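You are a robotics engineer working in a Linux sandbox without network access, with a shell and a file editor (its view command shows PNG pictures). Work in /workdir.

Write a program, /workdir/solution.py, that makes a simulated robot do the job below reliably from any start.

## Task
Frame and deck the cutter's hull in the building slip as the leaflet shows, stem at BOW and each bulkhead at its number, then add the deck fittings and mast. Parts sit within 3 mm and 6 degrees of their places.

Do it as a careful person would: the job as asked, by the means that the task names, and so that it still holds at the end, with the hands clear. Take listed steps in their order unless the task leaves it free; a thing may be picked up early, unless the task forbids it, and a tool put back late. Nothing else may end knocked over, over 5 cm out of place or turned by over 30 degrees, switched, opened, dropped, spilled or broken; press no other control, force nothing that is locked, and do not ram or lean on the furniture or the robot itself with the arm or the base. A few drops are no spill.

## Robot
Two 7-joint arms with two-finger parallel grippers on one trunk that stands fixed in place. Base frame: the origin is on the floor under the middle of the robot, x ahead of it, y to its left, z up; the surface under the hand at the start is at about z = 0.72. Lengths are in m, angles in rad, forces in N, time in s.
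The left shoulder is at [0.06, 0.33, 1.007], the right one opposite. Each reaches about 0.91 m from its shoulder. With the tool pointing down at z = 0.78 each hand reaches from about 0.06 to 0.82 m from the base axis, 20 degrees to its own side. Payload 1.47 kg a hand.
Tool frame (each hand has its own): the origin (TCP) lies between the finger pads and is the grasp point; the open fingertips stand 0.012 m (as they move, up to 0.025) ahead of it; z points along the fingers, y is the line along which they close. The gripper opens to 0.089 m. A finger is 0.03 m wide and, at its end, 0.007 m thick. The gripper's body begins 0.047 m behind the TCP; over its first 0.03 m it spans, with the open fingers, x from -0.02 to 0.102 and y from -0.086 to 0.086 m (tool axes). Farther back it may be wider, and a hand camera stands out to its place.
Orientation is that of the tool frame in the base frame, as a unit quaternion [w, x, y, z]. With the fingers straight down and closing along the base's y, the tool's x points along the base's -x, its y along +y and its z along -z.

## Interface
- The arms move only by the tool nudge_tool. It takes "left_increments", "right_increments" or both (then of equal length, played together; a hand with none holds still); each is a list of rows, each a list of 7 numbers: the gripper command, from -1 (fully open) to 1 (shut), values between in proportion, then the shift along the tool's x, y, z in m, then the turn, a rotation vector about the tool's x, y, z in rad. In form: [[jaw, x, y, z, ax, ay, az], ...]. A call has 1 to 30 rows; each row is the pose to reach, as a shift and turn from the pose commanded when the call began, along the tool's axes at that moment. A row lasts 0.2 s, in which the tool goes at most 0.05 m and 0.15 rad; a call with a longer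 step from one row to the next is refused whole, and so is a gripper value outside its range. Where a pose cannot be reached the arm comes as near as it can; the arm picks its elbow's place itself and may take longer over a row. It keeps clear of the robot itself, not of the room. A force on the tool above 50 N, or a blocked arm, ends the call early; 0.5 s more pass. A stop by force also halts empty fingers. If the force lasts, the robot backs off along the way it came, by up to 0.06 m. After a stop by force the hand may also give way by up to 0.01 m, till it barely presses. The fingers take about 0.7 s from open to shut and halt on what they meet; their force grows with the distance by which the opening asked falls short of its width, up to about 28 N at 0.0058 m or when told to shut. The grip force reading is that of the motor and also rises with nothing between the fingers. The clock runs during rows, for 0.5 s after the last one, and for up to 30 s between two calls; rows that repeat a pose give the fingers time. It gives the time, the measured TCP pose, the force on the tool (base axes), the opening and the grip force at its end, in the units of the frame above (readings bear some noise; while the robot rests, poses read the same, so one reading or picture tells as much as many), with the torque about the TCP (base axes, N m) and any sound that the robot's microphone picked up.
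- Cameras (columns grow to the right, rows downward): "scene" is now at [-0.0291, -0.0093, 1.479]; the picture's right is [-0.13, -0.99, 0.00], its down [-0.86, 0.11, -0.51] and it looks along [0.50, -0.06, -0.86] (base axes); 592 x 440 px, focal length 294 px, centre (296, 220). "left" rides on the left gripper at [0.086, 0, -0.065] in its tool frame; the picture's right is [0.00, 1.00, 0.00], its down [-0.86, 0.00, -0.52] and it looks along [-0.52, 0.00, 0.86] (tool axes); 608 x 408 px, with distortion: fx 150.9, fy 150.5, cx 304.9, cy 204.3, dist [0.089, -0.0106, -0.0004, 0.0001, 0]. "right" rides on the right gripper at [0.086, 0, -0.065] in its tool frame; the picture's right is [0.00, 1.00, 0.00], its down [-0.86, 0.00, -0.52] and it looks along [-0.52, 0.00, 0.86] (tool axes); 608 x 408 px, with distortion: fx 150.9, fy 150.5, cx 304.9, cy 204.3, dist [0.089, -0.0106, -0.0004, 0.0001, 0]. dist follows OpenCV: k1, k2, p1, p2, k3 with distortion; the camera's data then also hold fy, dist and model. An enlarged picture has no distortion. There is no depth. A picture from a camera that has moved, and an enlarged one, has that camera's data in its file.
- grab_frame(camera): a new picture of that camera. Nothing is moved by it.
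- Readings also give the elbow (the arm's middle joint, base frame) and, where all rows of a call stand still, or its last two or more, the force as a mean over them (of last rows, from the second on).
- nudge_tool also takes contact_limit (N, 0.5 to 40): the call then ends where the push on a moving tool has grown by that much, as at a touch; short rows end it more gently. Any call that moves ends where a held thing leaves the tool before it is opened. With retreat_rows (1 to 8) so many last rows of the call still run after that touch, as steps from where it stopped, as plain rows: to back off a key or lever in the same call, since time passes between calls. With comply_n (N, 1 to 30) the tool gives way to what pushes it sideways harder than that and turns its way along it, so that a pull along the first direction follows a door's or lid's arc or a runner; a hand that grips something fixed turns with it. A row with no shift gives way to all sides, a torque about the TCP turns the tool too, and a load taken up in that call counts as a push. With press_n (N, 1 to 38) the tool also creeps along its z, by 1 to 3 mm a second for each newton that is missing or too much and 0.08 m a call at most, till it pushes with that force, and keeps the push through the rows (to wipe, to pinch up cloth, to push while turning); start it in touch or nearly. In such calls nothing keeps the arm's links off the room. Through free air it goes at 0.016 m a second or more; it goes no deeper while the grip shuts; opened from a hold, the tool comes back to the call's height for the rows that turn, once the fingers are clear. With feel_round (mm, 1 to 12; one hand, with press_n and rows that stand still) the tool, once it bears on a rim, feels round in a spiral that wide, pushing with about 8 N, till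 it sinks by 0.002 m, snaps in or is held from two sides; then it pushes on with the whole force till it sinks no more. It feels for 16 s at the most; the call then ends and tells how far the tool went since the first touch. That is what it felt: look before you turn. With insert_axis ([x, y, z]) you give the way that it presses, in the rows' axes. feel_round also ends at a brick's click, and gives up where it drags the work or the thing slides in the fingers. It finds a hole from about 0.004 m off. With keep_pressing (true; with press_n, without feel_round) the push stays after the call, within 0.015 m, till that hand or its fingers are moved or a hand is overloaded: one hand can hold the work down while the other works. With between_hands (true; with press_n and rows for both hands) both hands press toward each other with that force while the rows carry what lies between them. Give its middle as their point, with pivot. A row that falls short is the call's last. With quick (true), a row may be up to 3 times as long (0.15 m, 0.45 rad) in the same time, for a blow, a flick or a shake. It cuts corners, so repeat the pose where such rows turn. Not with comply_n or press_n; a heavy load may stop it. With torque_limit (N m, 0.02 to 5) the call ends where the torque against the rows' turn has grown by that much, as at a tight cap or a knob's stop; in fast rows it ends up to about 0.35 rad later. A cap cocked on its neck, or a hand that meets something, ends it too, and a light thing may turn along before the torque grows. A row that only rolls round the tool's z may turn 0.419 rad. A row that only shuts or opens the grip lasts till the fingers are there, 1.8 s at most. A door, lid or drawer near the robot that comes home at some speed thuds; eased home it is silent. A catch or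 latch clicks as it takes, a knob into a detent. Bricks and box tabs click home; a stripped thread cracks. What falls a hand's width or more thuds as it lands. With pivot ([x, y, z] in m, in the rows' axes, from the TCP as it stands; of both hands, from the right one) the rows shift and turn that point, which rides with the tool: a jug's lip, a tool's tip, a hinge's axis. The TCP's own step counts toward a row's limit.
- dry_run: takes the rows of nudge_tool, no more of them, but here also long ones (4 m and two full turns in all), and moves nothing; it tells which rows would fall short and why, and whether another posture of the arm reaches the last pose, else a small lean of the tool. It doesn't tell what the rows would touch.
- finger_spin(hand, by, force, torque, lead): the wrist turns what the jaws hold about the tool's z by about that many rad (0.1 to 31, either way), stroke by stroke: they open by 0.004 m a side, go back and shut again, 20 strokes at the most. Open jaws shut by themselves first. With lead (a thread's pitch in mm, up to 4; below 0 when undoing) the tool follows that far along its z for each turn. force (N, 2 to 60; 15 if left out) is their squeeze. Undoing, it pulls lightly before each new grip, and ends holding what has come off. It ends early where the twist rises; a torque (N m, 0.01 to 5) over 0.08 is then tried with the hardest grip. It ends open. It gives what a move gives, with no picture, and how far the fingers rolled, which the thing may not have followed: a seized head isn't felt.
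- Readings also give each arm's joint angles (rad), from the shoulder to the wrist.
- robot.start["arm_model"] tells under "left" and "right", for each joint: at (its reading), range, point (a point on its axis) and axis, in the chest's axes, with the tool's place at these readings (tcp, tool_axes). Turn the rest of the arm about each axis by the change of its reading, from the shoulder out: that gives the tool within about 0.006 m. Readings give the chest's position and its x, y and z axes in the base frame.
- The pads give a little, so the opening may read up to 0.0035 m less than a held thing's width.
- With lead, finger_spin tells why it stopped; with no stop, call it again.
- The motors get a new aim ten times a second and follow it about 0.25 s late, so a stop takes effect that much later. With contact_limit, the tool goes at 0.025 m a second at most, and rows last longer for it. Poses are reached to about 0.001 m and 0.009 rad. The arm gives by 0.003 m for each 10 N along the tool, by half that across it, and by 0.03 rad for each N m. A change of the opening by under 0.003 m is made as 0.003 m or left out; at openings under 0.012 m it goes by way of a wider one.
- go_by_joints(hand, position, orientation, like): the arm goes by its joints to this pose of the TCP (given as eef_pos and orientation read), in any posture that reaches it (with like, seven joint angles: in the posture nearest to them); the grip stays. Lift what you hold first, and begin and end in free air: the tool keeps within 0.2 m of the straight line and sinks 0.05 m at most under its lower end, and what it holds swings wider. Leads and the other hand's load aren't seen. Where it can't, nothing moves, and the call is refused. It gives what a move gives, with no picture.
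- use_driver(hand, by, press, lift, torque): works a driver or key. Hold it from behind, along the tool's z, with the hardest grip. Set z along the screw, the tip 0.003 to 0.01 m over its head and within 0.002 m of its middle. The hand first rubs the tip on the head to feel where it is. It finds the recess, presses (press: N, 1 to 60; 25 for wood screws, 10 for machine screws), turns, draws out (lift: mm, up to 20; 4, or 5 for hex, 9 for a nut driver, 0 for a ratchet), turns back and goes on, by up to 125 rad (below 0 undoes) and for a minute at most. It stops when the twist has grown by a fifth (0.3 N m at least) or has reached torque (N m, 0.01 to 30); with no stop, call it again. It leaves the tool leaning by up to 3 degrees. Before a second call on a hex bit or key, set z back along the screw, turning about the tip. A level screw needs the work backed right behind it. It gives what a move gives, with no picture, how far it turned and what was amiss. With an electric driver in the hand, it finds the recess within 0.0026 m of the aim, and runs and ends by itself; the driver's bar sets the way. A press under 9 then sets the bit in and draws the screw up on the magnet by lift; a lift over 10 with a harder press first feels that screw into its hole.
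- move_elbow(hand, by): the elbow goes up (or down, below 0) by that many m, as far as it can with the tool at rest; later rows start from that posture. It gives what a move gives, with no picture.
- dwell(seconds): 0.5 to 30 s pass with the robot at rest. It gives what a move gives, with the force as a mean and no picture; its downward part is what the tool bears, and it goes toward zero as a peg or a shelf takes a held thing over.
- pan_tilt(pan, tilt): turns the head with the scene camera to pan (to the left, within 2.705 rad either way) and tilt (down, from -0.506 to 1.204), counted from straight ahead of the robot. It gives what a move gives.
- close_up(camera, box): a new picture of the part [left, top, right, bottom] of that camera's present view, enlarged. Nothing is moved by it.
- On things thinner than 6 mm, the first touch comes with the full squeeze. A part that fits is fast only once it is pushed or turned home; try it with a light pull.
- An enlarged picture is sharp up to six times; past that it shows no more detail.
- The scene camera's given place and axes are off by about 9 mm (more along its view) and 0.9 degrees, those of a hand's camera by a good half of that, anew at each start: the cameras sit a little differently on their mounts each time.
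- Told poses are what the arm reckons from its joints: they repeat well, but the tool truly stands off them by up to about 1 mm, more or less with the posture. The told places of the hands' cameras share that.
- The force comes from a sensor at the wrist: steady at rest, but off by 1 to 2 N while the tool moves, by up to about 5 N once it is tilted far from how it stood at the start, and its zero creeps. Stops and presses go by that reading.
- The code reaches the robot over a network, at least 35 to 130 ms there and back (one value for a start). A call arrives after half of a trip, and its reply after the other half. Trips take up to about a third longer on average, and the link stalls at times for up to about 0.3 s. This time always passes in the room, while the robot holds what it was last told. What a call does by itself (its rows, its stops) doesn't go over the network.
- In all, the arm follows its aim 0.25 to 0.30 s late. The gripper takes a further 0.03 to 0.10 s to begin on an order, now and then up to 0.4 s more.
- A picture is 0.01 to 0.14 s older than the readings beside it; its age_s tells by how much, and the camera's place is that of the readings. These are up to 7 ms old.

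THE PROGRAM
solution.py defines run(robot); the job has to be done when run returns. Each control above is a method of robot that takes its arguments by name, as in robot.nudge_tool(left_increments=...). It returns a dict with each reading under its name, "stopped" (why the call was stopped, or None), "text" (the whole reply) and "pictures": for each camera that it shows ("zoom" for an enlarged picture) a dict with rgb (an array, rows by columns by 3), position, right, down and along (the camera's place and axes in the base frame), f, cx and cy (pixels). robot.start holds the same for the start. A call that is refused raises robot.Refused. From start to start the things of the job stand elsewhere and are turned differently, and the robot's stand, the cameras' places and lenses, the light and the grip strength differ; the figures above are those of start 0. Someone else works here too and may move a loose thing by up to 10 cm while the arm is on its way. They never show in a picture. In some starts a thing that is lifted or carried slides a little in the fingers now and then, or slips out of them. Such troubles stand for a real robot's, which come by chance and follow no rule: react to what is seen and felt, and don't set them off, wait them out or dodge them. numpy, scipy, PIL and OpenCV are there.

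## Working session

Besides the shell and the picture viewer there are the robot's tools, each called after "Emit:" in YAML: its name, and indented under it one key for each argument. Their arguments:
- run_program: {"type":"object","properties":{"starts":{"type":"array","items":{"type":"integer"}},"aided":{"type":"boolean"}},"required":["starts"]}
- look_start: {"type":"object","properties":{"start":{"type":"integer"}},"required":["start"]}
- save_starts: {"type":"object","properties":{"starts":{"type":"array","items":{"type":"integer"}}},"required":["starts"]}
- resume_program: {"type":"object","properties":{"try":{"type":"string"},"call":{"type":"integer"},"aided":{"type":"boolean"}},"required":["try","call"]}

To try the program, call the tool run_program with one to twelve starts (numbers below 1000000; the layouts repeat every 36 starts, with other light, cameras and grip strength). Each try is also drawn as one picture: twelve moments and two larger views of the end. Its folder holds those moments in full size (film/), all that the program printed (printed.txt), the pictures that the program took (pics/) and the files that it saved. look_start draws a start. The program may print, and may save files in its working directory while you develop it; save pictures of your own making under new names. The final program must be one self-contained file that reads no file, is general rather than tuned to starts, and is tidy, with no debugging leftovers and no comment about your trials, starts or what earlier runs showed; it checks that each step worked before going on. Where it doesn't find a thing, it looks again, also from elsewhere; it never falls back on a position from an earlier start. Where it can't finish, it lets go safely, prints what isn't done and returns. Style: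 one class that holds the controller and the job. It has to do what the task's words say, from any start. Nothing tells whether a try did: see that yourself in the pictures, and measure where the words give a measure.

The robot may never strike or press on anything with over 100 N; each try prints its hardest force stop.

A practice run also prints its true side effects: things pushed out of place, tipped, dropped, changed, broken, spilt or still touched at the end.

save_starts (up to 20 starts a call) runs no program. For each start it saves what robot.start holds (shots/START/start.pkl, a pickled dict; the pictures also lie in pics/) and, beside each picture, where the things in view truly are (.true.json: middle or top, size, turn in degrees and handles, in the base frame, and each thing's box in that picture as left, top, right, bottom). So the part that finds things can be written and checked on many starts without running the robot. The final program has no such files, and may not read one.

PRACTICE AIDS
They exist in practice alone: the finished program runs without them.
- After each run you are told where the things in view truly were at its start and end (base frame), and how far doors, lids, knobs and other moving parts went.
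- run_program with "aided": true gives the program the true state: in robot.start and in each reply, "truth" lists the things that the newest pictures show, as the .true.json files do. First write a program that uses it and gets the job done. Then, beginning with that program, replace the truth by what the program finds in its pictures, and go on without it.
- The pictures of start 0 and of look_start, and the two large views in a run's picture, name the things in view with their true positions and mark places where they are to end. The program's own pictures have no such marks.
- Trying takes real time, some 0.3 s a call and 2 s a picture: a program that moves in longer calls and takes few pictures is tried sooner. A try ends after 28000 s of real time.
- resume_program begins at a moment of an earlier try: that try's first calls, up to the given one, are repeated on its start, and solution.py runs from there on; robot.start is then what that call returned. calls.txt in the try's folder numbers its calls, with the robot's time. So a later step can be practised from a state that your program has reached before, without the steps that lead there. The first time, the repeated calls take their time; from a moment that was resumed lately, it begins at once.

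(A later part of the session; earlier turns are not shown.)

```bash
cd /workdir && cat src/d_arm.py src/e_job.py
```

```text
# ---------------------------------------------------------------- the controller

class Setback(Exception):
    """A step did not work."""


class Shipwright:
    """Drives the robot and builds the hull."""

    def __init__(self, robot):
        self.robot = robot
        self.state = robot.start
        self.aim = {hand: self.tool(hand) for hand in SHOULDERS}
        self.opening = {hand: OPEN for hand in SHOULDERS}
        self.correction = {hand: np.eye(4) for hand in SHOULDERS}
        self.lens = {hand: robot.grab_frame(camera=hand)["pictures"][hand] for hand in SHOULDERS}
        self.mat = {}
        self.parked = set()
        self.busy = None
        self.load = None
        self.racks = {}
        self.slip = new_part("slip", slip_model(), (0, 0, 0), None, [], rest=16)
        self.steps = leaflet(self.slip)
        self.parts = [part for step in self.steps for part in step]

    # ------------------------------------------------------------ moving

    def tool(self, hand):
        w, x, y, z = self.state[hand + "_orientation"]
        return pose(self.state[hand + "_eef_pos"], Rotation.from_quat([x, y, z, w]).as_matrix())

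    def width(self, hand):
        return self.state[hand + "_gripper_width"]

    def force(self, hand):
        return np.array(self.state[hand + "_contact_force"])

    def follow(self, hand, path, **options):
        """Take a tool through poses, a row each. Tells whether it got to the last one."""
        jaw = float(np.clip(1 - 2 * self.opening[hand] / OPEN, -1, 1))
        for first in range(0, len(path), 28):
            part = path[first:first + 28]
            rows = [[jaw, *map(float, to_vector(inv(self.aim[hand]) @ T))] for T in part]
            for rows, more in ((rows, options), ([[jaw, 0, 0, 0, 0, 0, 0]] * 4, {})):
                self.state = self.robot.nudge_tool(**{hand + "_increments": rows}, **more)
                distance, angle = gap(self.tool(hand), part[-1])
                there = not self.state["stopped"] and distance < 0.008 and angle < 0.06
                if there or self.state["stopped"]:
                    break
            self.aim[hand] = part[-1] if there else self.tool(hand)
            self.watch_load()
            if not there:
                return False
        return True

    def watch_load(self):
        """Keep track of the part in the hand."""
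        if self.load:
            load, width = self.load, self.width(self.load.hand)
            load.part.pose = self.tool(load.hand) @ load.held
            if width < 0.002:
                self.load = None
                raise Setback(f"the {load.part.name} slipped from the fingers")
            if abs(width - load.width) > 0.003:
                load.width = width
                raise Setback(f"the {load.part.name} turned in the fingers")

    def move(self, hand, *goals, step=0.04, **options):
        path = [self.aim[hand]]
        for goal in goals:
            path += line(hand, path[-1], goal, step)
        return self.follow(hand, path[1:], **options)

    def settle(self, hand):
        """Let a tool in free air come to rest, and trim it onto its aim."""
        goal = self.aim[hand]
        for _ in range(3):
            self.follow(hand, [goal] * 2)
            miss = to_vector(inv(goal) @ self.tool(hand))
            if np.linalg.norm(miss[:3]) < 0.0008 and np.linalg.norm(miss[3:]) < 0.006:
                self.aim[hand] = goal @ from_vector(miss / 3)
                break
            self.aim[hand] = goal @ from_vector(miss * 0.8)

    def grip(self, hand, opening):
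        self.opening[hand] = opening
        self.follow(hand, [self.aim[hand]] * 2)

    def open_up(self, hand):
        """Have the fingers open wide, after rising to where there is room for that."""
        if self.opening[hand] != OPEN:
            T = roomy(self.aim[hand], self.cloud())
            if T is not self.aim[hand]:
                self.move(hand, T, step=0.01)
            self.opening[hand] = OPEN

    def reset_posture(self, hand, goal):
        """Go by the joints to a pose, into the posture with the elbow up."""
        mirror = 1 if hand == "right" else -1
        roll, bend, twist = wrist_angles(hand, goal)
        like = [mirror * heading(hand, goal[:3, 3]), 0.0, 0.0, 2.2, mirror * roll, bend, -mirror * twist]
        x, y, z, w = Rotation.from_matrix(goal[:3, :3]).as_quat()
        try:
            self.state = self.robot.go_by_joints(hand=hand, position=goal[:3, 3].tolist(),
                                                 orientation=[w, x, y, z], like=list(map(float, like)))
        except self.robot.Refused:
            return
        self.aim[hand] = goal if gap(goal, self.tool(hand))[0] < 0.008 else self.tool(hand)

    def wound_up(self, hand):
        """Whether the upper arm has twisted far from its usual posture."""
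        return abs(self.state[hand + "_joint angles"][2]) > 1.4

    def cloud(self, *without):
        """Points on all the things whose places are known, and on the leaflet that stands behind the slip."""
        if self.slip.pose is None:
            return np.zeros((1, 3))
        return np.vstack([apply(T, shape.skin[::3]) for shape, T in self.bodies(*without)]
                         + [apply(self.slip.pose, EASEL)])

    def bodies(self, *without):
        return [(part.shape, part.pose) for part in [self.slip, *self.parts]
                if part.pose is not None and not any(part is other for other in without)]

    def park(self, hand):
        if hand not in self.parked:
            self.travel(hand, parking(hand), alone=False)
            if self.wound_up(hand):
                self.reset_posture(hand, parking(hand))
            self.parked.add(hand)

    def can_reach(self, hand, *goals):
        """Whether the robot itself reckons that a hand gets down to a pose, and on to some more."""
        path = [*line(hand, self.aim[hand], within_reach(hand, raised(goals[0], 0.1)), 0.1, 0.4),
                raised(goals[0], 0.04), *goals]
        rows = [[0.0, *map(float, to_vector(inv(self.aim[hand]) @ T))] for T in path]
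        return "every row is in reach" in self.robot.dry_run(**{hand + "_increments": rows})["text"]

    def clear_for(self, hand):
        """Have the other hand make way for one."""
        self.park(OTHER[hand])
        self.busy = hand

    def travel(self, hand, goal, alone=True):
        """Take a hand to a pose over whatever stands between; to be alone, it has the other one make way."""
        if alone:
            self.clear_for(hand)
        self.parked.discard(hand)
        cloud = self.cloud(*([self.load.part] if self.load and self.load.hand == hand else []))
        for attempt in range(3):
            ends = (self.aim[hand], goal)
            for height in np.arange(max(T[2, 3] for T in ends), CEILING + 0.1, 0.015):
                over = [within_reach(hand, raised(T, height - T[2, 3])) if height > T[2, 3] + 0.03
                        else raised(T, height - T[2, 3]) for T in ends]
                if all(self.passes(hand, T, cloud) for T in line(hand, *over, step=0.025)):
                    break
            path = [*line(hand, ends[0], over[0]), *line(hand, *over), *line(hand, over[1], goal, step=0.015)]
            if self.follow(hand, path):
                return self.settle(hand)
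            if attempt < 2:
                self.untangle(hand, goal if attempt == 0 else parking(hand))
        raise Setback(f"the {hand} hand cannot get where it should")

    def untangle(self, hand, goal):
        """Raise an arm that has got stuck, and bring it anew to high over a pose."""
        here, there = (within_reach(hand, raised(T, CEILING - T[2, 3])) for T in (self.aim[hand], goal))
        self.move(hand, raised(self.aim[hand], 0.05), here)
        self.reset_posture(hand, there)

    def passes(self, hand, T, cloud):
        """Whether a hand at a pose is well clear of a cloud, with its load, which may have sagged."""
        if room(T, self.opening[hand], cloud) < 0.01:
            return False
        if not self.load or self.load.hand != hand:
            return True
        corners = apply(T @ self.load.held, self.load.part.shape.corners)
        low, high = corners.min(0) - (0.02, 0.02, 0.01 + sag(self.load)), corners.max(0) + (0.02, 0.02, 1)
        return not np.all((cloud > low) & (cloud < high), 1).any()

    def clear_over(self, hand, T):
        """The lowest pose over a tool pose at which a hand and its load are well clear of everything."""
        cloud = self.cloud(self.load.part)
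        while not self.passes(hand, T, cloud):
            T = raised(T, 0.01)
        return T

    def creep(self, hand, goal, limit, step=0.002):
        """Go slowly to a pose until a touch. Gives the distance that is left."""
        self.move(hand, goal, step=step, contact_limit=limit)
        return gap(self.tool(hand), goal)[0]

    # ------------------------------------------------------------ looking

    def picture(self, hand, points, margin=0.006):
        """An enlarged picture of a hand's camera that takes in some points."""
        lens = self.lens[hand]
        local = apply(inv(self.tool(hand) @ MOUNT @ self.correction[hand]), points)
        local = local[local[:, 2] > 0.02]
        flat = local[:, :2] / local[:, 2:]
        flat = np.clip(np.r_[flat - margin / local[:, 2:], flat + margin / local[:, 2:]], (-1.7, -1.2), (1.7, 1.2))
        low, high = flat.min(0), flat.max(0)
        middle, half = (low + high) / 2, np.maximum((high - low) / 2, (0.3, 0.2))
        half = max(half / (1, 0.67)) * np.array([1, 0.67])
        middle = np.clip(middle, np.minimum(half - (1.7, 1.2), 0), np.maximum((1.7, 1.2) - half, 0))
        rim = middle + half * np.array([(-1, 0), (1, 0), (0, -1), (0, 1)])
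        square = np.sum(rim ** 2, 1, keepdims=True)
        pixels = rim * (1 + lens["dist"][0] * square + lens["dist"][1] * square ** 2) * lens["f"]
        pixels = np.clip(pixels + (lens["cx"], lens["cy"]), 0, lens["rgb"].shape[1::-1])
        window = [int(round(value)) for value in (*pixels.min(0), *pixels.max(0))]
        zoom = self.robot.close_up(camera=hand, box=window)["pictures"]["zoom"]
        view = make_view(zoom, self.correction[hand])
        view.tool = view.told @ inv(MOUNT)
        view.fingers = [(hand_model(self.width(each)), self.tool(each)) for each in SHOULDERS]
        return view

    def look_down(self, hand, x, y, size=0.2):
        """A picture of the table below a hand's camera, with its colour maps."""
        spot = pointing_down((x, y, MAT + 0.3), 0)
        self.open_up(hand)
        self.travel(hand, within_reach(hand, spot))
        view = self.picture(hand, apply(spot, [(a * size, b * size, 0.3) for a in (-0.6, 0.95) for b in (-1, 1)]))
        self.mat.setdefault(hand, mat_tint(view.rgb))
        view.maps = colour_maps(view, self.mat[hand])
        return view

    def look_round(self, hand, spot, azimuths, points):
        """Pictures of some points from above a spot, with the camera toward each of the azimuths."""
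        views = []
        self.open_up(hand)
        for azimuth in azimuths:
            self.travel(hand, roomy(within_reach(hand, pointing_down(spot, azimuth)), self.cloud()))
            views.append(self.picture(hand, points))
        return views

    def look_twice(self, hand, T, points):
        """Two pictures from over a tool pose, the first with the wrist turned aside."""
        views = self.look_round(hand, T[:3, 3], [azimuth_of(T) - np.copysign(1.1, wrist_turn(hand, T))], points)
        self.travel(hand, roomy(T, self.cloud()))
        return views + [self.picture(hand, points)]

    def nearest_hand(self, spot):
        return min(SHOULDERS, key=lambda hand: np.linalg.norm(spot - SHOULDERS[hand]) - 0.08 * (hand == self.busy))

    def refit(self, part, views, doubt, guess=None, **more):
        return fit(views, part.shape, part.pose if guess is None else guess, doubt, self.bodies(part), **more)

    # ------------------------------------------------------------ getting ready

    def prepare(self):
        for hand in SHOULDERS:
            self.move(hand, raised(self.aim[hand], CEILING - self.aim[hand][2, 3]))
            self.reset_posture(hand, parking(hand))
            self.parked.add(hand)
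        self.find_slip()
        for hand in ("right", "left"):
            self.calibrate(hand)
        self.survey()

    def find_slip(self):
        for x, y in ((0.53, -0.14), (0.42, -0.05), (0.6, -0.25), (0.42, -0.3), (0.6, 0.0)):
            view = self.look_down("right", x, y, size=0.33)
            T = scan([view], self.slip.shape, np.eye(4), MAT + self.slip.rest)[0][1]
            view = self.picture("right", apply(T, self.slip.shape.corners), 0.04)
            found = best([self.refit(self.slip, [view], (8, 5, 8, 1.2, 0.9, 0.9), T @ way)
                          for way in (np.eye(4), shift(0.016) @ turn(z=np.pi))])
            if found.share > 0.68:
                self.slip.pose = pose(found.pose[:3, 3]) @ turn(z=yaw_of(found.pose))
                return
        raise Setback("the slip was not found")

    def calibrate(self, hand):
        """Find how a hand's camera sits on its mount, from pictures of the slip from all round."""
        slip, views = self.slip, []
        for height, azimuth, lean in ((0.19, -1.7, 0.45), (0.11, -1.7, 0), (0.19, -0.8, -0.15), (0.19, 0, 0.45),
                                      (0.19, 0.8, -0.15), (0.11, 1.7, 0), (0.19, 1.7, 0.45)):
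            spot = apply(slip.pose, (0, 0, height))
            self.travel(hand, within_reach(hand, pointing_down(spot, heading(hand, spot) + azimuth) @ turn(y=lean)))
            views.append(self.picture(hand, apply(slip.pose, slip.shape.corners), 0.02))
        self.move(hand, raised(self.aim[hand], 0.09))
        for doubt in ((8, 8, 8, 1.2, 1.2, 1.2), (3, 3, 3, 0.5, 0.5, 0.5), (1, 1, 1, 0.4, 0.3, 0.3)):
            fits = [self.refit(slip, [view], doubt) for view in views]
            self.correction[hand], slip.pose, miss = solve_mount(views, fits)
            for view in views:
                view.camera = view.told @ self.correction[hand]

    def overview(self):
        """Pictures of the whole work area."""
        x, y = self.slip.pose[:2, 3]
        return [self.look_down(hand, x + ahead, y + (outer if outside else inner))
                for hand, inner, outer in (("left", 0.1, 0.33), ("right", -0.12, -0.36))
                for ahead, outside in ((-0.02, False), (-0.02, True), (-0.2, True), (-0.2, False))]

    def survey(self):
        """Find the parts, the plainest first, each among what the ones before have left."""
        views = self.overview()
        order = ["keel", "deck", "stringer", "mast", "frame", "fitting"]
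        parts = sorted(self.parts, key=lambda part: (order.index(part.kind), -len(part.shape.skin)))
        for part in 2 * parts:
            if not part.sure and part.kind != "fitting":
                self.recognise(part, views)
        for part in parts:
            for guess in [] if part.sure else self.sightings(part, views, attitudes(part)):
                if not part.sure:
                    self.examine(part, guess)
            if part.sure:
                points = apply(part.pose, part.shape.skin[::5])
                self.racks[part.name] = points[(points[:, 2] < MAT + 0.025) & part.racked]

    def mask(self, views, *without):
        """Take the parts whose places are known out of the colour maps of some views."""
        for view in views:
            for shape, T in self.bodies(*without):
                if not any(T is done for done in view.masked):
                    blank(view, shape, T)
                    view.masked.append(T)

    def mat_area(self):
        """The least and greatest x and y of the slip and of the stands that have been found."""
        points = np.vstack([apply(self.slip.pose, self.slip.shape.corners), *self.racks.values()])
        return points[:, :2].min(0), points[:, :2].max(0)

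    def sightings(self, part, views, ways):
        """The likeliest few places at which some views show a part that rests in one of some ways."""
        self.mask(views, part)
        found = []
        for attitude, height in ways:
            for likely, T in scan(views, part.shape, attitude, MAT + height):
                outside = np.linalg.norm(T[:2, 3] - np.clip(T[:2, 3], *self.mat_area())) * (not part.racked)
                found.append((likely - 0.1 * tilt_of(T) - 3 * max(0, outside - 0.06), T))
        places = []
        for _, T in sorted(found, key=lambda hit: -hit[0]):
            if all(gap(T, other)[0] > 0.025 for other in places):
                places.append(T)
        return places[:4]

    def settle_on(self, part, T):
        """Note where a part is. Of the poses that look alike, the one nearest to its last or to the kit's counts."""
        like = part.haunts[-1] if part.haunts else self.slip.pose @ turn(z=0.7)
        part.pose, part.sure = nearest_twin(part, T, like), True

    def recognise(self, part, views):
        """Find a part on its stand in wide views; for a frame, any of those that are still missing."""
        guesses = self.sightings(part, views, attitudes(part)[:1])
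        if part.kind != "frame":
            found = best([self.refit(part, views, (5, 3, 2, 1, 1, 1), T @ way)
                          for T in guesses for way in look_alikes(part)])
            if found.share > 0.72:
                self.settle_on(part, found.pose)
            return
        for T in guesses:
            near = [view for view in views if in_picture(view, project(view, T[:3, 3])[0], -40)]
            fits = [(frame, self.refit(frame, near, (2, 7, 0.7, 0.7, 0.7, 1.5), T)) for frame in self.kin(part)]
            for frame, found in sorted(fits, key=lambda pair: -pair[1].share):
                if found.share > 0.62 and beam_match(near, frame.shape, found.pose) > 0.28:
                    self.settle_on(frame, found.pose)
                    break

    def kin(self, part):
        """The parts not yet found that could be taken for one."""
        return [other for other in self.parts if other.pose is None and other.kind == part.kind == "frame"
                or other is part and not part.sure]

    def look_over(self, points, height):
        """Three pictures of some points and what is near them, from at least a height over them."""
        spot = np.r_[(points.min(0) + points.max(0))[:2] / 2, points[:, 2].max() + height]
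        hand = self.nearest_hand(spot)
        views = self.look_round(hand, spot, heading(hand, spot) + np.array([-1.2, 0, 1.2]), points)
        for view in views:
            view.maps = colour_maps(view, self.mat[hand])
        return views

    def make_out(self, part, views, guesses):
        """Fits of a part that may lie anywhere and anyhow in some views, the best first."""
        others, (low, high) = self.bodies(part), self.mat_area()
        guesses = [*guesses, *hunt(views, part.shape, others, guesses, (low - 0.1, high + 0.1))]
        fits = [self.refit(part, views, loosely(part.shape, 4), T @ way) for T in guesses for way in look_alikes(part)]
        for found in fits:
            found.colouring = colouring(views, part.shape, found.pose, others)
        return sorted(fits, key=lambda found: -merit(found) - 0.4 * found.colouring)

    def examine(self, part, guess):
        """Look closely at where a part may be, and note it, or its kin, if it is there."""
        corners = apply(guess, part.shape.corners)
        views = self.look_over(np.r_[corners - (0.02, 0.02, 0), corners + (0.02, 0.02, 0)],
                               max(0.085, 0.5 * np.ptp(corners, axis=0).max()))
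        first = self.make_out(part, views, [guess])[0]
        owner, found = max(((other, self.refit(other, views, loosely(other.shape, 2), first.pose))
                            for other in self.kin(part)), key=lambda pair: merit(pair[1]))
        if merit(found) > 0.62 and first.colouring > 0.35:
            self.settle_on(owner, found.pose)

    def find(self, part):
        """Make sure of where a part is, looking ever more widely."""
        if part.pose is not None:
            part.haunts.append(part.pose)
        part.pose = None
        for reach in (0.12, 0.25, None) if part.haunts else (None, None):
            if reach:
                corners = apply(part.haunts[-1], part.shape.corners) * (1, 1, 0) + MAT * UP
                views = self.look_over(np.r_[corners - (reach, reach, 0), corners + (reach, reach, 0)], 0.15 + reach / 2)
            else:
                views = self.overview()
            tried = []
            for found in self.make_out(part, views, part.haunts[-2:]):
                if len(tried) < 3 and merit(found) > 0.35 and all(gap(found.pose, T)[0] > 0.03 for T in tried):
                    tried.append(found.pose)
                    self.examine(part, found.pose)
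                    if part.sure:
                        return
        raise Setback(f"the {part.name} was not found")
```

```bash
cd /workdir && cat src/f_plan.py src/g_hand.py; cat dev/log.py dev/e9.py dev/st.sh dev/sub.py
```

```text
    # ------------------------------------------------------------ planning

    def berths(self, part):
        """The poses in which a part may end, reckoned from the part that it goes onto."""
        twins = part.twins if part.kind in ("fitting", "mast") else part.twins[:1]
        return [inv(part.base.place) @ part.place @ twin for twin in twins]

    def costs(self, part, T, rise):
        """What it costs each hand (rows) to have a part at a pose by each of its holds (columns)."""
        corners = apply(T, part.shape.corners)
        floor = np.clip(corners[:, 2].min(), TABLE, MAT)
        stands = np.vstack([np.zeros((1, 3))] + [points for name, points in self.racks.items() if name != part.name])
        cloud, stands = (points[np.all((points > corners.min(0) - 0.25) & (points < corners.max(0) + 0.25), 1)]
                         for points in (self.cloud(part), stands))
        costs = np.full((2, len(part.holds)), np.inf)
        for k, hold in enumerate(part.holds):
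            tool = T @ hold.pose
            lowest = lowest_of_hand(tool, hold.opening)
            if tool[2, 2] < -0.45 and lowest > floor + 0.001:
                free = min(room(P, hold.opening, cloud, 0.004) for P in (tool, backed_off(tool, 0.03)))
                if free > 0.0003:
                    crowding = 500 * (0.004 - free) + 100 * (0.003 - room(tool, hold.opening, stands, 0.003))
                    costs[:, k] = [strain(hand, tool, rise) + crowding + 1.5 * (lowest < MAT + 0.0005)
                                   for hand in SHOULDERS]
        return costs

    def routes(self, part):
        """Ways to bring a part to a berth, each as the hands and holds in turn, with the berth.
        Those in which it changes hands come last."""
        hands, holds, berths = list(SHOULDERS), part.holds, self.berths(part)
        own = np.array([hold.cost + sum(2.0 if other is hold else 0.7 * (other.family == hold.family)
                                        for other in part.setbacks) for hold in holds])
        picks = self.costs(part, part.pose, part.lift) + own + [[0.2 * (hand != self.busy)] for hand in hands]
        puts = np.array([self.costs(part, part.base.pose @ berth, part.entry + 0.01) for berth in berths])
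        homes, puts = puts.argmin(0), puts.min(0)

        def route(*grips):
            return [(hands[side], holds[k]) for side, k in grips], berths[homes[grips[-1]]]

        def partner(hold, costs):
            others = (k for k, in cheapest(costs) if hold.pose[:3, 2] @ holds[k].pose[:3, 2] < 0.55)
            return next((k for k in islice(others, 40) if go_together(hold, holds[k])), None)

        for grip in cheapest(picks + puts, 12):
            yield route(grip)
        puts, relays = puts + own, []
        for side, k in cheapest(puts)[:120]:
            first = partner(holds[k], picks[1 - side])
            if first is not None:
                relays.append((picks[1 - side, first] + puts[side, k], (1 - side, first), (side, k)))
        for _, *grips in sorted(relays):
            yield route(*grips)
        relays = []
        for (k,), side in product(cheapest(own)[:200], (0, 1)):
            first, last = partner(holds[k], picks[side]), partner(holds[k], puts[side])
            if first is not None and last is not None:
                relays.append((picks[side, first] + own[k] + puts[side, last], (side, first), (1 - side, k), (side, last)))
        for _, *grips in sorted(relays):
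            yield route(*grips)

    def plan(self, part):
        """The easiest route for a part whose ends the robot itself reckons to be in reach."""
        beyond = []
        for grips, berth in self.routes(part):
            (taker, first), (putter, last) = grips[0], grips[-1]
            ends = [(putter, part.base.pose @ berth @ last.pose), (taker, part.pose @ first.pose)]
            if not any(hand == other and np.all(np.array(gap(T, P)) < (0.02, 0.1))
                       for hand, T in ends for other, P in beyond):
                for hand, T in ends:
                    self.clear_for(hand)
                    if not self.can_reach(hand, T):
                        beyond.append((hand, T))
                        break
                else:
                    return grips, berth
        raise Setback(f"there is no way to take the {part.name}")

    def meet(self, hand, hold):
        """Bring the load to a pose low over the mat at which a hand can take it over by a hold."""
        self.clear_for(self.load.hand)
        load, cloud = self.load, self.cloud(self.load.part)
        grips = {load.hand: (inv(load.held), load.hold.opening), hand: (hold.pose, hold.opening)}
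        left, right = (grips[side][0] for side in SHOULDERS)
        across, down = right[:3, 2] - left[:3, 2], right[:3, 2] + left[:3, 2] + 0.01 * left[:3, 0]
        level = pose(rotation=Rotation.align_vectors([(0, 1, 0), -UP], unit(np.array([across, down])), [np.inf, 1])[0].as_matrix())
        level = level @ pose(-(left + right)[:3, 3] / 2)
        spot = pose((self.slip.pose[0, 3] - 0.09, self.slip.pose[1, 3] / 3, MAT + 0.14))
        meetings = [spot @ turn(z=yaw) @ turn(x=tip) @ turn(y=roll * DEG) @ level
                    for yaw in (0, -0.35, 0.35) for tip in (0, -0.3, 0.3) for roll in range(0, 360, 20)]
        costs = np.array([sum(strain(side, T @ tool) for side, (tool, _) in grips.items()) for T in meetings])
        for k, in cheapest(costs)[:12]:
            T = raised(meetings[k], -0.08)
            while (not self.passes(load.hand, T @ inv(load.held), cloud)
                   or apply(T, load.part.shape.corners)[:, 2].min() < MAT + 0.04
                   or any(room(T @ tool, OPEN, cloud) < 0.02 or lowest_of_hand(T @ tool, opening) < MAT + 0.04
                          for tool, opening in grips.values())):
                T = raised(T, 0.01)
            if self.can_reach(load.hand, T @ inv(load.held)):
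                self.travel(load.hand, T @ inv(load.held))
                if self.can_reach(hand, withdrawn(T @ hold.pose, 0.075), T @ hold.pose):
                    return
        raise Setback(f"the hands cannot meet with the {load.part.name}")

    # ------------------------------------------------------------ handling

    def around(self, shape, T, tool, reach=0.11):
        """Corners of a part, drawn in to within a reach of a tool pose."""
        return np.clip(apply(T, shape.corners), tool[:3, 3] - reach, tool[:3, 3] + reach)

    def seize(self, part, hand, hold, away):
        """Close a hand on a part, coming straight from a pose away from it. Gives the part as the hand's load."""
        pick = part.pose @ hold.pose
        start = away(pick, gap(self.aim[hand], pick)[0])
        self.opening[hand] = hold.opening
        self.move(hand, start, step=0.01)
        self.settle(hand)
        there = self.creep(hand, pick, 6, 0.004) < 0.003
        if there:
            self.grip(hand, 0)
        if not there or not max(0.003, hold.width - 0.004) < self.width(hand) < hold.width + 0.003:
            self.grip(hand, hold.opening)
            self.creep(hand, start, 12, 0.005)
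            raise Setback(f"the fingers did not {'close on' if there else 'get to'} the {part.name}")
        slide = to_vector(inv(self.tool(hand)) @ pick) * (1, 0, 1, 0, 1, 0)
        return SimpleNamespace(part=part, hand=hand, hold=hold, width=self.width(hand), source=self.aim[hand],
                               held=from_vector(slide) @ inv(hold.pose))

    def take(self, part, hand, hold):
        pick = part.pose @ hold.pose
        views = self.look_twice(hand, backed_off(pick, 0.05), self.around(part.shape, part.pose, pick))
        found = self.refit(part, views, loosely(part.shape, 2))
        part.sure = False
        if found.worst < (0.45 if part.haunts else 0.55):
            raise Setback(f"the {part.name} is not where it was")
        part.pose = found.pose
        part.haunts.append(part.pose)
        self.load = self.seize(part, hand, hold, backed_off)
        self.creep(hand, raised(self.aim[hand], part.lift), 12, 0.005)

    def hand_over(self, hand, hold):
        """Have a hand take the load over from the other one."""
        load, part = self.load, self.load.part
        self.meet(hand, hold)
        self.open_up(hand)
        self.travel(hand, withdrawn(part.pose @ hold.pose, 0.075), alone=False)
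        views = [self.picture(side, self.around(part.shape, part.pose, self.tool(side) @ shift(z=ahead)), 0.015)
                 for side, ahead in ((hand, 0.075), (load.hand, 0))]
        found = best([self.refit(part, views, (slide, 1, slide, 2, 1.5 * slide, 1.5), pivot=inv(load.held))
                      for slide in (1.5, 5)])
        part.pose, load.held = found.pose, inv(self.tool(load.hand)) @ found.pose
        self.load = self.seize(part, hand, hold, withdrawn)
        lowest = min(apply(part.pose, part.shape.corners)[:, 2].min(), lowest_of_hand(self.aim[hand], hold.opening))
        self.load.source = raised(self.aim[hand], MAT + 0.002 - lowest)
        try:
            self.grip(load.hand, load.hold.opening)
        finally:
            self.move(load.hand, withdrawn(self.aim[load.hand], 0.07), step=0.008)

    def sight_base(self, part, views, guess):
        """Where the part that another goes onto stands in some views. The hull may lean in the slip."""
        doubt = loosely(part.base.shape, 1) * (1, 1, 1, 0, 1, 1) + (0, 0, 0, 1.2, 0, 0)
        return self.refit(part.base, views, doubt, guess, pivot=inv(part.base.place))

    def post_lookout(self, hand, T):
        """Bring the other hand to where its camera sees the face of the plate that a hand holds at a pose."""
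        other, posts, cloud = OTHER[hand], [], self.cloud()
        target = T[:3, 3] - 0.03 * UP
        for azimuth in np.arange(0, 360, 15) * DEG:
            away = np.array([np.cos(azimuth), np.sin(azimuth), 0])
            facing = abs(away @ T[:3, 1])
            for distance, swing in product((0.36, 0.42, 0.5), (0, -0.5, 0.5)):
                post = pointing_down((0, 0, 0), azimuth + swing) @ turn(y=-25 * DEG)
                post[:3, 3] = target + distance * (0.82 * away + 0.57 * UP) - post[:3, :3] @ MOUNT[:3, 3]
                side = (post[1, 3] - T[1, 3]) * np.sign(SHOULDERS[other][1])
                if facing > 0.3 and side > 0.1 and ease(other, post) > 0.03 and room(post, OPEN, cloud) > 0.018:
                    posts.append((facing - 2 * distance - 0.2 * abs(swing) + min(side, 0.2), len(posts), post))
        for _, _, post in sorted(posts, reverse=True)[:8]:
            if self.can_reach(other, post):
                self.opening[other] = OPEN
                return self.travel(other, post, alone=False)

    def line_up(self, hand, berth):
        """Hover over a berth, and see where it is and how the part sits in the fingers.
        Gives the tool pose at which the part is home."""
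        load, part, origin = self.load, self.load.part, self.load.part.base.pose
        for _ in range(4):
            goal = origin @ berth
            T = goal @ inv(load.held)
            points = np.vstack([self.around(part.shape, P, T) for P in (part.pose, goal)])
            views = [self.picture(hand, points, 0.012)]
            origin = self.sight_base(part, views, origin).pose
            if OTHER[hand] not in self.parked:
                points = np.vstack([apply(P, part.shape.corners) for P in (part.pose, goal)])
                views.append(self.picture(OTHER[hand], np.r_[points, points - 0.04 * UP], 0.015))
                seen = self.refit(part.base, views[1:], (1.5, 1.5, 1.5, 0.2, 0.2, 0.2), origin, pivot=berth)
                views[1].camera = origin @ inv(seen.pose) @ views[1].camera
            guess = views[0].tool @ load.held
            found = best([self.refit(part, views, (slide, 0.3, slide, 0.7, 1.5 * slide, 1), guess, pivot=inv(load.held))
                          for slide in (1, 5)])
            load.held, part.pose = inv(views[0].tool) @ found.pose, found.pose
            T = origin @ berth @ inv(load.held)
            hover = raised(T, part.entry + 0.005)
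            distance, angle = gap(hover, self.aim[hand])
            self.move(hand, raised(hover, max(0, self.aim[hand][2, 3] - hover[2, 3])), hover, step=0.01)
            self.settle(hand)
            if distance < 0.004 and angle < 2 * DEG:
                break
        return T

    def lower(self, hand, T, caught):
        """Feel a part down to a tool pose. Where it meets something, it gives way to a push from the side,
        or else tries a little to each side. Tells whether the part is down, or caught in its berth."""
        rest, lowest = self.force(hand), np.inf
        offset = np.zeros(3)
        for _ in range(30):
            left = self.creep(hand, raised(pose(offset) @ T, 0.0007), 4)
            push = (self.force(hand) - rest) * (1, 1, 0)
            pushed = np.linalg.norm(push) > 1.2 and np.linalg.norm(offset) < 0.003
            if left < 0.002 or lowest - 0.001 < left < caught and not pushed:
                return True
            if pushed:
                offset = offset + push / SIDE_STIFFNESS + 0.0002 * unit(push)
            if left < lowest - 0.001:
                lowest, centre, steps = left, offset, dithers()
            if not pushed and left > caught:
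                step = next(steps, None)
                if step is None:
                    break
                offset = centre + self.slip.pose[:3, :3] @ step
            self.move(hand, raised(self.aim[hand], 0.002), raised(pose(offset) @ T, left + 0.003), step=0.002)
        return left < caught

    def put(self, hand, berth):
        part = self.load.part
        T = part.base.pose @ berth @ inv(self.load.held)
        self.travel(hand, raised(T, part.entry + 0.005 + sag(self.load)))
        self.post_lookout(hand, raised(T, part.entry))
        for _ in range(3):
            T = self.line_up(hand, berth)
            if self.lower(hand, T, part.caught):
                return self.release()
            self.move(hand, raised(self.aim[hand], part.entry + 0.005 - (self.aim[hand] - T)[2, 3]), step=0.005)
        raise Setback(f"the {part.name} does not go in")

    def release(self):
        load, self.load = self.load, None
        self.grip(load.hand, load.hold.opening)
        self.move(load.hand, backed_off(self.aim[load.hand], 0.05), step=0.008)

    def set_down(self):
        """Put the load back, or on the mat below where it changed hands."""
        hand, source = self.load.hand, self.load.source
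        self.travel(hand, self.clear_over(hand, raised(source, self.load.part.lift)))
        self.creep(hand, source, 5, 0.004)
        self.release()

    def check(self, part, hand, berth):
        """See whether a part that was let go sits in its berth."""
        goal = part.base.pose @ berth
        over = raised(self.aim[hand], 0.2 * np.ptp(part.shape.corners[:, 0]))
        views = self.look_twice(hand, over, self.around(part.shape, goal, self.aim[hand], 0.2))
        seen = self.sight_base(part, views, part.base.pose).pose @ berth
        found = self.refit(part, views, loosely(part.shape, 1.5), seen)
        miss = to_vector(inv(seen) @ found.pose)
        miss[2] = max(miss[2], 0)
        part.sure = found.worst > 0.5
        part.done = part.sure and np.linalg.norm(miss[:3]) < 0.0024 and np.linalg.norm(miss[3:]) < 3.5 * DEG
        part.pose = goal if part.done else found.pose

    def true_up(self):
        """See whether the hull stands upright in the slip; if it leans, right it by the stem head."""
        keel, deck = self.parts[0], self.parts[-1].base
        hand, hold = min(product(SHOULDERS, stem_holds()), key=lambda grip: strain(grip[0], keel.pose @ grip[1].pose))
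        pick = keel.pose @ hold.pose
        for _ in range(4):
            views = self.look_twice(hand, raised(pick, 0.12), self.around(self.slip.shape, self.slip.pose, pick, 0.15))
            slip = self.refit(self.slip, views, loosely(self.slip.shape, 1)).pose
            found = self.refit(deck, views, (1, 2, 1, 1.2, 0.3, 0.3), slip @ deck.place)
            if abs((inv(slip) @ found.pose)[1, 3]) < 0.0015:
                return
            self.opening[hand] = hold.opening
            self.move(hand, raised(pick, 0.04), step=0.01)
            if self.creep(hand, pick, 6, 0.004) < 0.003:
                self.grip(hand, 0)
                self.grip(hand, hold.opening)
            self.move(hand, raised(pick, 0.04), step=0.008)
        raise Setback("the hull leans in the slip")

    # ------------------------------------------------------------ the job

    def install(self, part):
        """Make one try at fitting a part."""
        grips = []
        try:
            if self.load:
                self.set_down()
            for other in self.parts:
                if not other.sure and (other is part or other.haunts):
                    self.find(other)
            for hand in SHOULDERS:
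                if hand != self.busy or self.wound_up(hand):
                    self.park(hand)
            grips, berth = self.plan(part)
            self.take(part, *grips[0])
            for hand, hold in grips[1:]:
                self.hand_over(hand, hold)
            self.put(grips[-1][0], berth)
            self.check(part, grips[-1][0], berth)
        except (Setback, self.robot.Refused) as setback:
            print(f"Setback: {setback}.")
        part.setbacks += [hold for _, hold in grips]

    def complete(self, step):
        """Fit the parts of one step of the leaflet. One that fails twice running waits for the others."""
        for part in 4 * step:
            for _ in range(2):
                if not part.done:
                    self.install(part)
        if not all(part.done for part in step):
            raise Setback("a part could not be fitted")

    def stand_clear(self):
        """Put down what is held, and take both hands away."""
        for _ in range(3):
            with suppress(Setback, self.robot.Refused):
                if self.load:
                    self.set_down()
                for hand in SHOULDERS:
                    self.park(hand)

    def build(self):
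        try:
            self.prepare()
            for step in self.steps:
                self.complete(step)
            self.true_up()
            print("The hull is framed, decked and fitted out.")
        except (Setback, self.robot.Refused) as setback:
            print(f"Stopped: {setback}. Not fitted: {[part.name for part in self.parts if not part.done]}")
        finally:
            self.stand_clear()


def run(robot):
    Shipwright(robot).build()


# ---- development wrapper: logs and pictures
import pickle, time, traceback, sys
np.set_printoptions(suppress=True, linewidth=200, precision=4, legacy='1.25')
def vs(T):
    v = to_vector(T); return '[%.2f %.2f %.2f | %.2f %.2f %.2f]' % (*(v[:3] * 1000), *np.degrees(v[3:]))
LOG = open('log.txt', 'w')
class Spy:
    """counts calls"""
    def __init__(s, robot): s._r = robot; s.n = 0; s.start = robot.start; s.Refused = robot.Refused; s.truth = None
    def __getattr__(s, name):
        f = getattr(s._r, name)
        def g(**k):
            s.n += 1; r = s.last = f(**k)
            if r.get('truth'): s.truth = r['truth']
            return r
        return g
class Logged(Shipwright):
    npic = 0
    def say(s, *a): print('%4d %6.1f' % (s.robot.n, s.state['time']), *a, file=LOG, flush=True)
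    def follow(s, hand, path, **o):
        try:
            ok = Shipwright.follow(s, hand, path, **o)
        finally:
            st = s.state
            if st['stopped']: s.say('   STOP', hand, st['stopped'][:75], 'F', s.force(hand), 'w', s.width(hand))
            if 'sound' in st['text'] or 'thud' in st['text']: s.say('   TEXT', [l for l in st['text'].split('\n') if 'sound' in l or 'thud' in l])
        if not ok and not s.state['stopped']: s.say('   SHORT', hand, vs(inv(path[-1]) @ s.tool(hand)), vs(path[-1]), s.state[hand + '_joint angles'], [l for l in s.state['text'].split('\n') if 'row' in l or 'reach' in l])
        return ok
    def picture(s, hand, points, margin=0.006):
        v = Shipwright.picture(s, hand, points, margin); s.npic += 1; v.n = s.npic; v.hand = hand; v.width = s.width(hand); v.items = []
        d = {k: x for k, x in vars(v).items() if k not in ('image', 'fingers', 'maps', 'items', 'masked')}
        d['rgb'] = cv2.imencode('.jpg', v.rgb, [1, 97, cv2.IMWRITE_JPEG_SAMPLING_FACTOR, cv2.IMWRITE_JPEG_SAMPLING_FACTOR_444])[1]
        d['poses'] = {p.name: p.pose for p in [s.slip, *s.parts]}; d['mat'] = s.mat.get(hand); d['hands'] = [(s.width(h), s.tool(h)) for h in SHOULDERS]
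        pickle.dump(d, open('v%03d.pkl' % v.n, 'wb'))
        return v
    quiet = False
    def refit(s, part, views, doubt, guess=None, **more):
        g = part.pose if guess is None else guess
        f = Shipwright.refit(s, part, views, doubt, guess, **more)
        if not s.quiet:
            s.say('   fit', part.name, 'v%s' % [v.n for v in views], 'd', vs(inv(g) @ f.pose), 'sh %.2f/%.2f n %d' % (f.share, f.worst, f.count), 'sd', ' '.join('%.2f' % x for x in np.sqrt(np.diag(f.covariance)) / ([MM] * 3 + [DEG] * 3)))
            pickle.dump((part.name, [v.n for v in views], g, f.pose, doubt, more), FITS); FITS.flush()
        return f
    def hush(s, f, *a):
        q, s.quiet = s.quiet, True
        try: return f(s, *a)
        finally: s.quiet = q
    def calibrate(s, hand): s.hush(Shipwright.calibrate, hand); s.say('calibrated', hand, vs(s.correction[hand]), vs(s.slip.pose))
    def recognise(s, part, views): s.hush(Shipwright.recognise, part, views)
    def settle_on(s, part, T): Shipwright.settle_on(s, part, T); s.say('found', part.name, vs(part.pose))
    def make_out(s, part, views, guesses):
        t = time.process_time(); F = s.hush(Shipwright.make_out, part, views, guesses); f = F[0]
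        s.say('make_out', part.name, 'v%s' % [v.n for v in views], vs(f.pose), 'tilt %.0f sh %.2f/%.2f n %d col %.2f' % (np.degrees(tilt_of(f.pose)), f.share, f.worst, f.count, f.colouring), 'cpu %.0f' % (time.process_time() - t))
        pickle.dump((part.name, [v.n for v in views], None, f.pose, None, {}), FITS); FITS.flush(); return F
    def can_reach(s, hand, *goals):
        r = Shipwright.can_reach(s, hand, *goals)
        if not r: s.say('   cannot reach', hand, vs(goals[-1]), 'ease %.3f' % ease(hand, goals[-1]), s.robot.last['text'][:260].replace('\n', ' '))
        return r
    def plan(s, part):
        t = time.process_time(); r = Shipwright.plan(s, part); grips, berth = r
        s.say('PLAN', part.name, *[h + ' ' + vs(o.pose) for h, o in grips], 'leans %.0f %.0f' % tuple(180 - np.degrees(tilt_of(T @ g[1].pose)) for T, g in ((part.pose, grips[0]), (part.base.pose @ berth, grips[-1]))), 'cpu %.1f' % (time.process_time() - t)); return r
    def meet(s, hand, hold):
        Shipwright.meet(s, hand, hold); T = s.load.part.pose; s.say('MEET', vs(T), 'leans %.0f %.0f' % tuple(180 - np.degrees(tilt_of(T @ P)) for P in (inv(s.load.held), hold.pose)))
    def seize(s, part, hand, hold, away):
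        r = Shipwright.seize(s, part, hand, hold, away); s.say('   seized', part.name, hand, 'w %.1f' % (r.width * 1000), 'F', s.force(hand)); return r
    def creep(s, hand, goal, limit, step=0.002):
        r = Shipwright.creep(s, hand, goal, limit, step); s.say('   creep left %.2f' % (r * 1000), 'F', s.force(hand), 'w %.1f' % (s.width(hand) * 1000)); return r
    def check(s, part, hand, berth):
        Shipwright.check(s, part, hand, berth); s.say('CHECK', part.name, part.done, vs(inv(part.base.pose @ berth) @ part.pose))
    def true_up(s): s.say('===== true up'); s.dump(); Shipwright.true_up(s)
    def install(s, part):
        s.say('=====', part.name); s.load or s.dump(); Shipwright.install(s, part)
    def dump(s):
        keys = ('pose', 'sure', 'done', 'haunts')
        pickle.dump(dict(parts={p.name: {k: getattr(p, k) for k in keys} for p in [s.slip, *s.parts]}, **{k: getattr(s, k) for k in ('aim', 'opening', 'correction', 'mat', 'busy', 'racks', 'parked')}), open('state%04d.pkl' % s.robot.n, 'wb'))
    def restore(s, file):
        d = pickle.load(open(file, 'rb'))
        for p in [s.slip, *s.parts]: vars(p).update(d['parts'][p.name])
        del d['parts']; vars(s).update(d)
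NOTES = []
FITS = open('fits.pkl', 'wb')
_print = print
def run(robot):
    global print
    w = Logged(Spy(robot))
    def print(*a, **k):
        if 'file' in k: return _print(*a, **k)
        w.say('!!', *a); NOTES.append(' '.join(map(str, a)))
    try: main(w)
    except Setback as e: print('GAVE UP', e)
    except Exception: print(traceback.format_exc()[-500:])
    _print(' '.join(NOTES)[-600:]); _print('done', sum(p.done for p in w.parts), 'calls', w.robot.n, 'time', w.state['time'], 'cpu', round(time.process_time()))
def main(w): w.build()
def restore_text(s, text):
    import base64, zlib
    d = pickle.loads(zlib.decompress(base64.b64decode(text)))
    for p in [s.slip, *s.parts]: vars(p).update(d['parts'][p.name])
    del d['parts']; vars(s).update(d)
Logged.restore_text = restore_text
def main(w):
    w.restore_text(STATE)
    w.prepare = lambda: None
    w.build()
#!/bin/bash
# st.sh statefile -> dev/state.py
python3 -c "
import base64,zlib,sys
print('STATE = %r' % base64.b64encode(zlib.compress(open('$1','rb').read())).decode())" > /workdir/dev/state.py
def sub(f,a,b):
    s=open(f).read(); assert s.count(a)==1,(f,a,s.count(a)); open(f,'w').write(s.replace(a,b))
def cut(f,a,b,new):
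    s=open(f).read(); assert s.count(a)==1,(f,a,s.count(a)); i=s.index(a); j=s.index(b,i+1) if b else len(s); open(f,'w').write(s[:i]+new+s[j:])
A,B,V,C,D,E,F,G=['/workdir/src/'+n+'.py' for n in 'a_geom b_kit c_vision c_with_scan d_arm e_job f_plan g_hand'.split()]; L='/workdir/dev/log.py'
```

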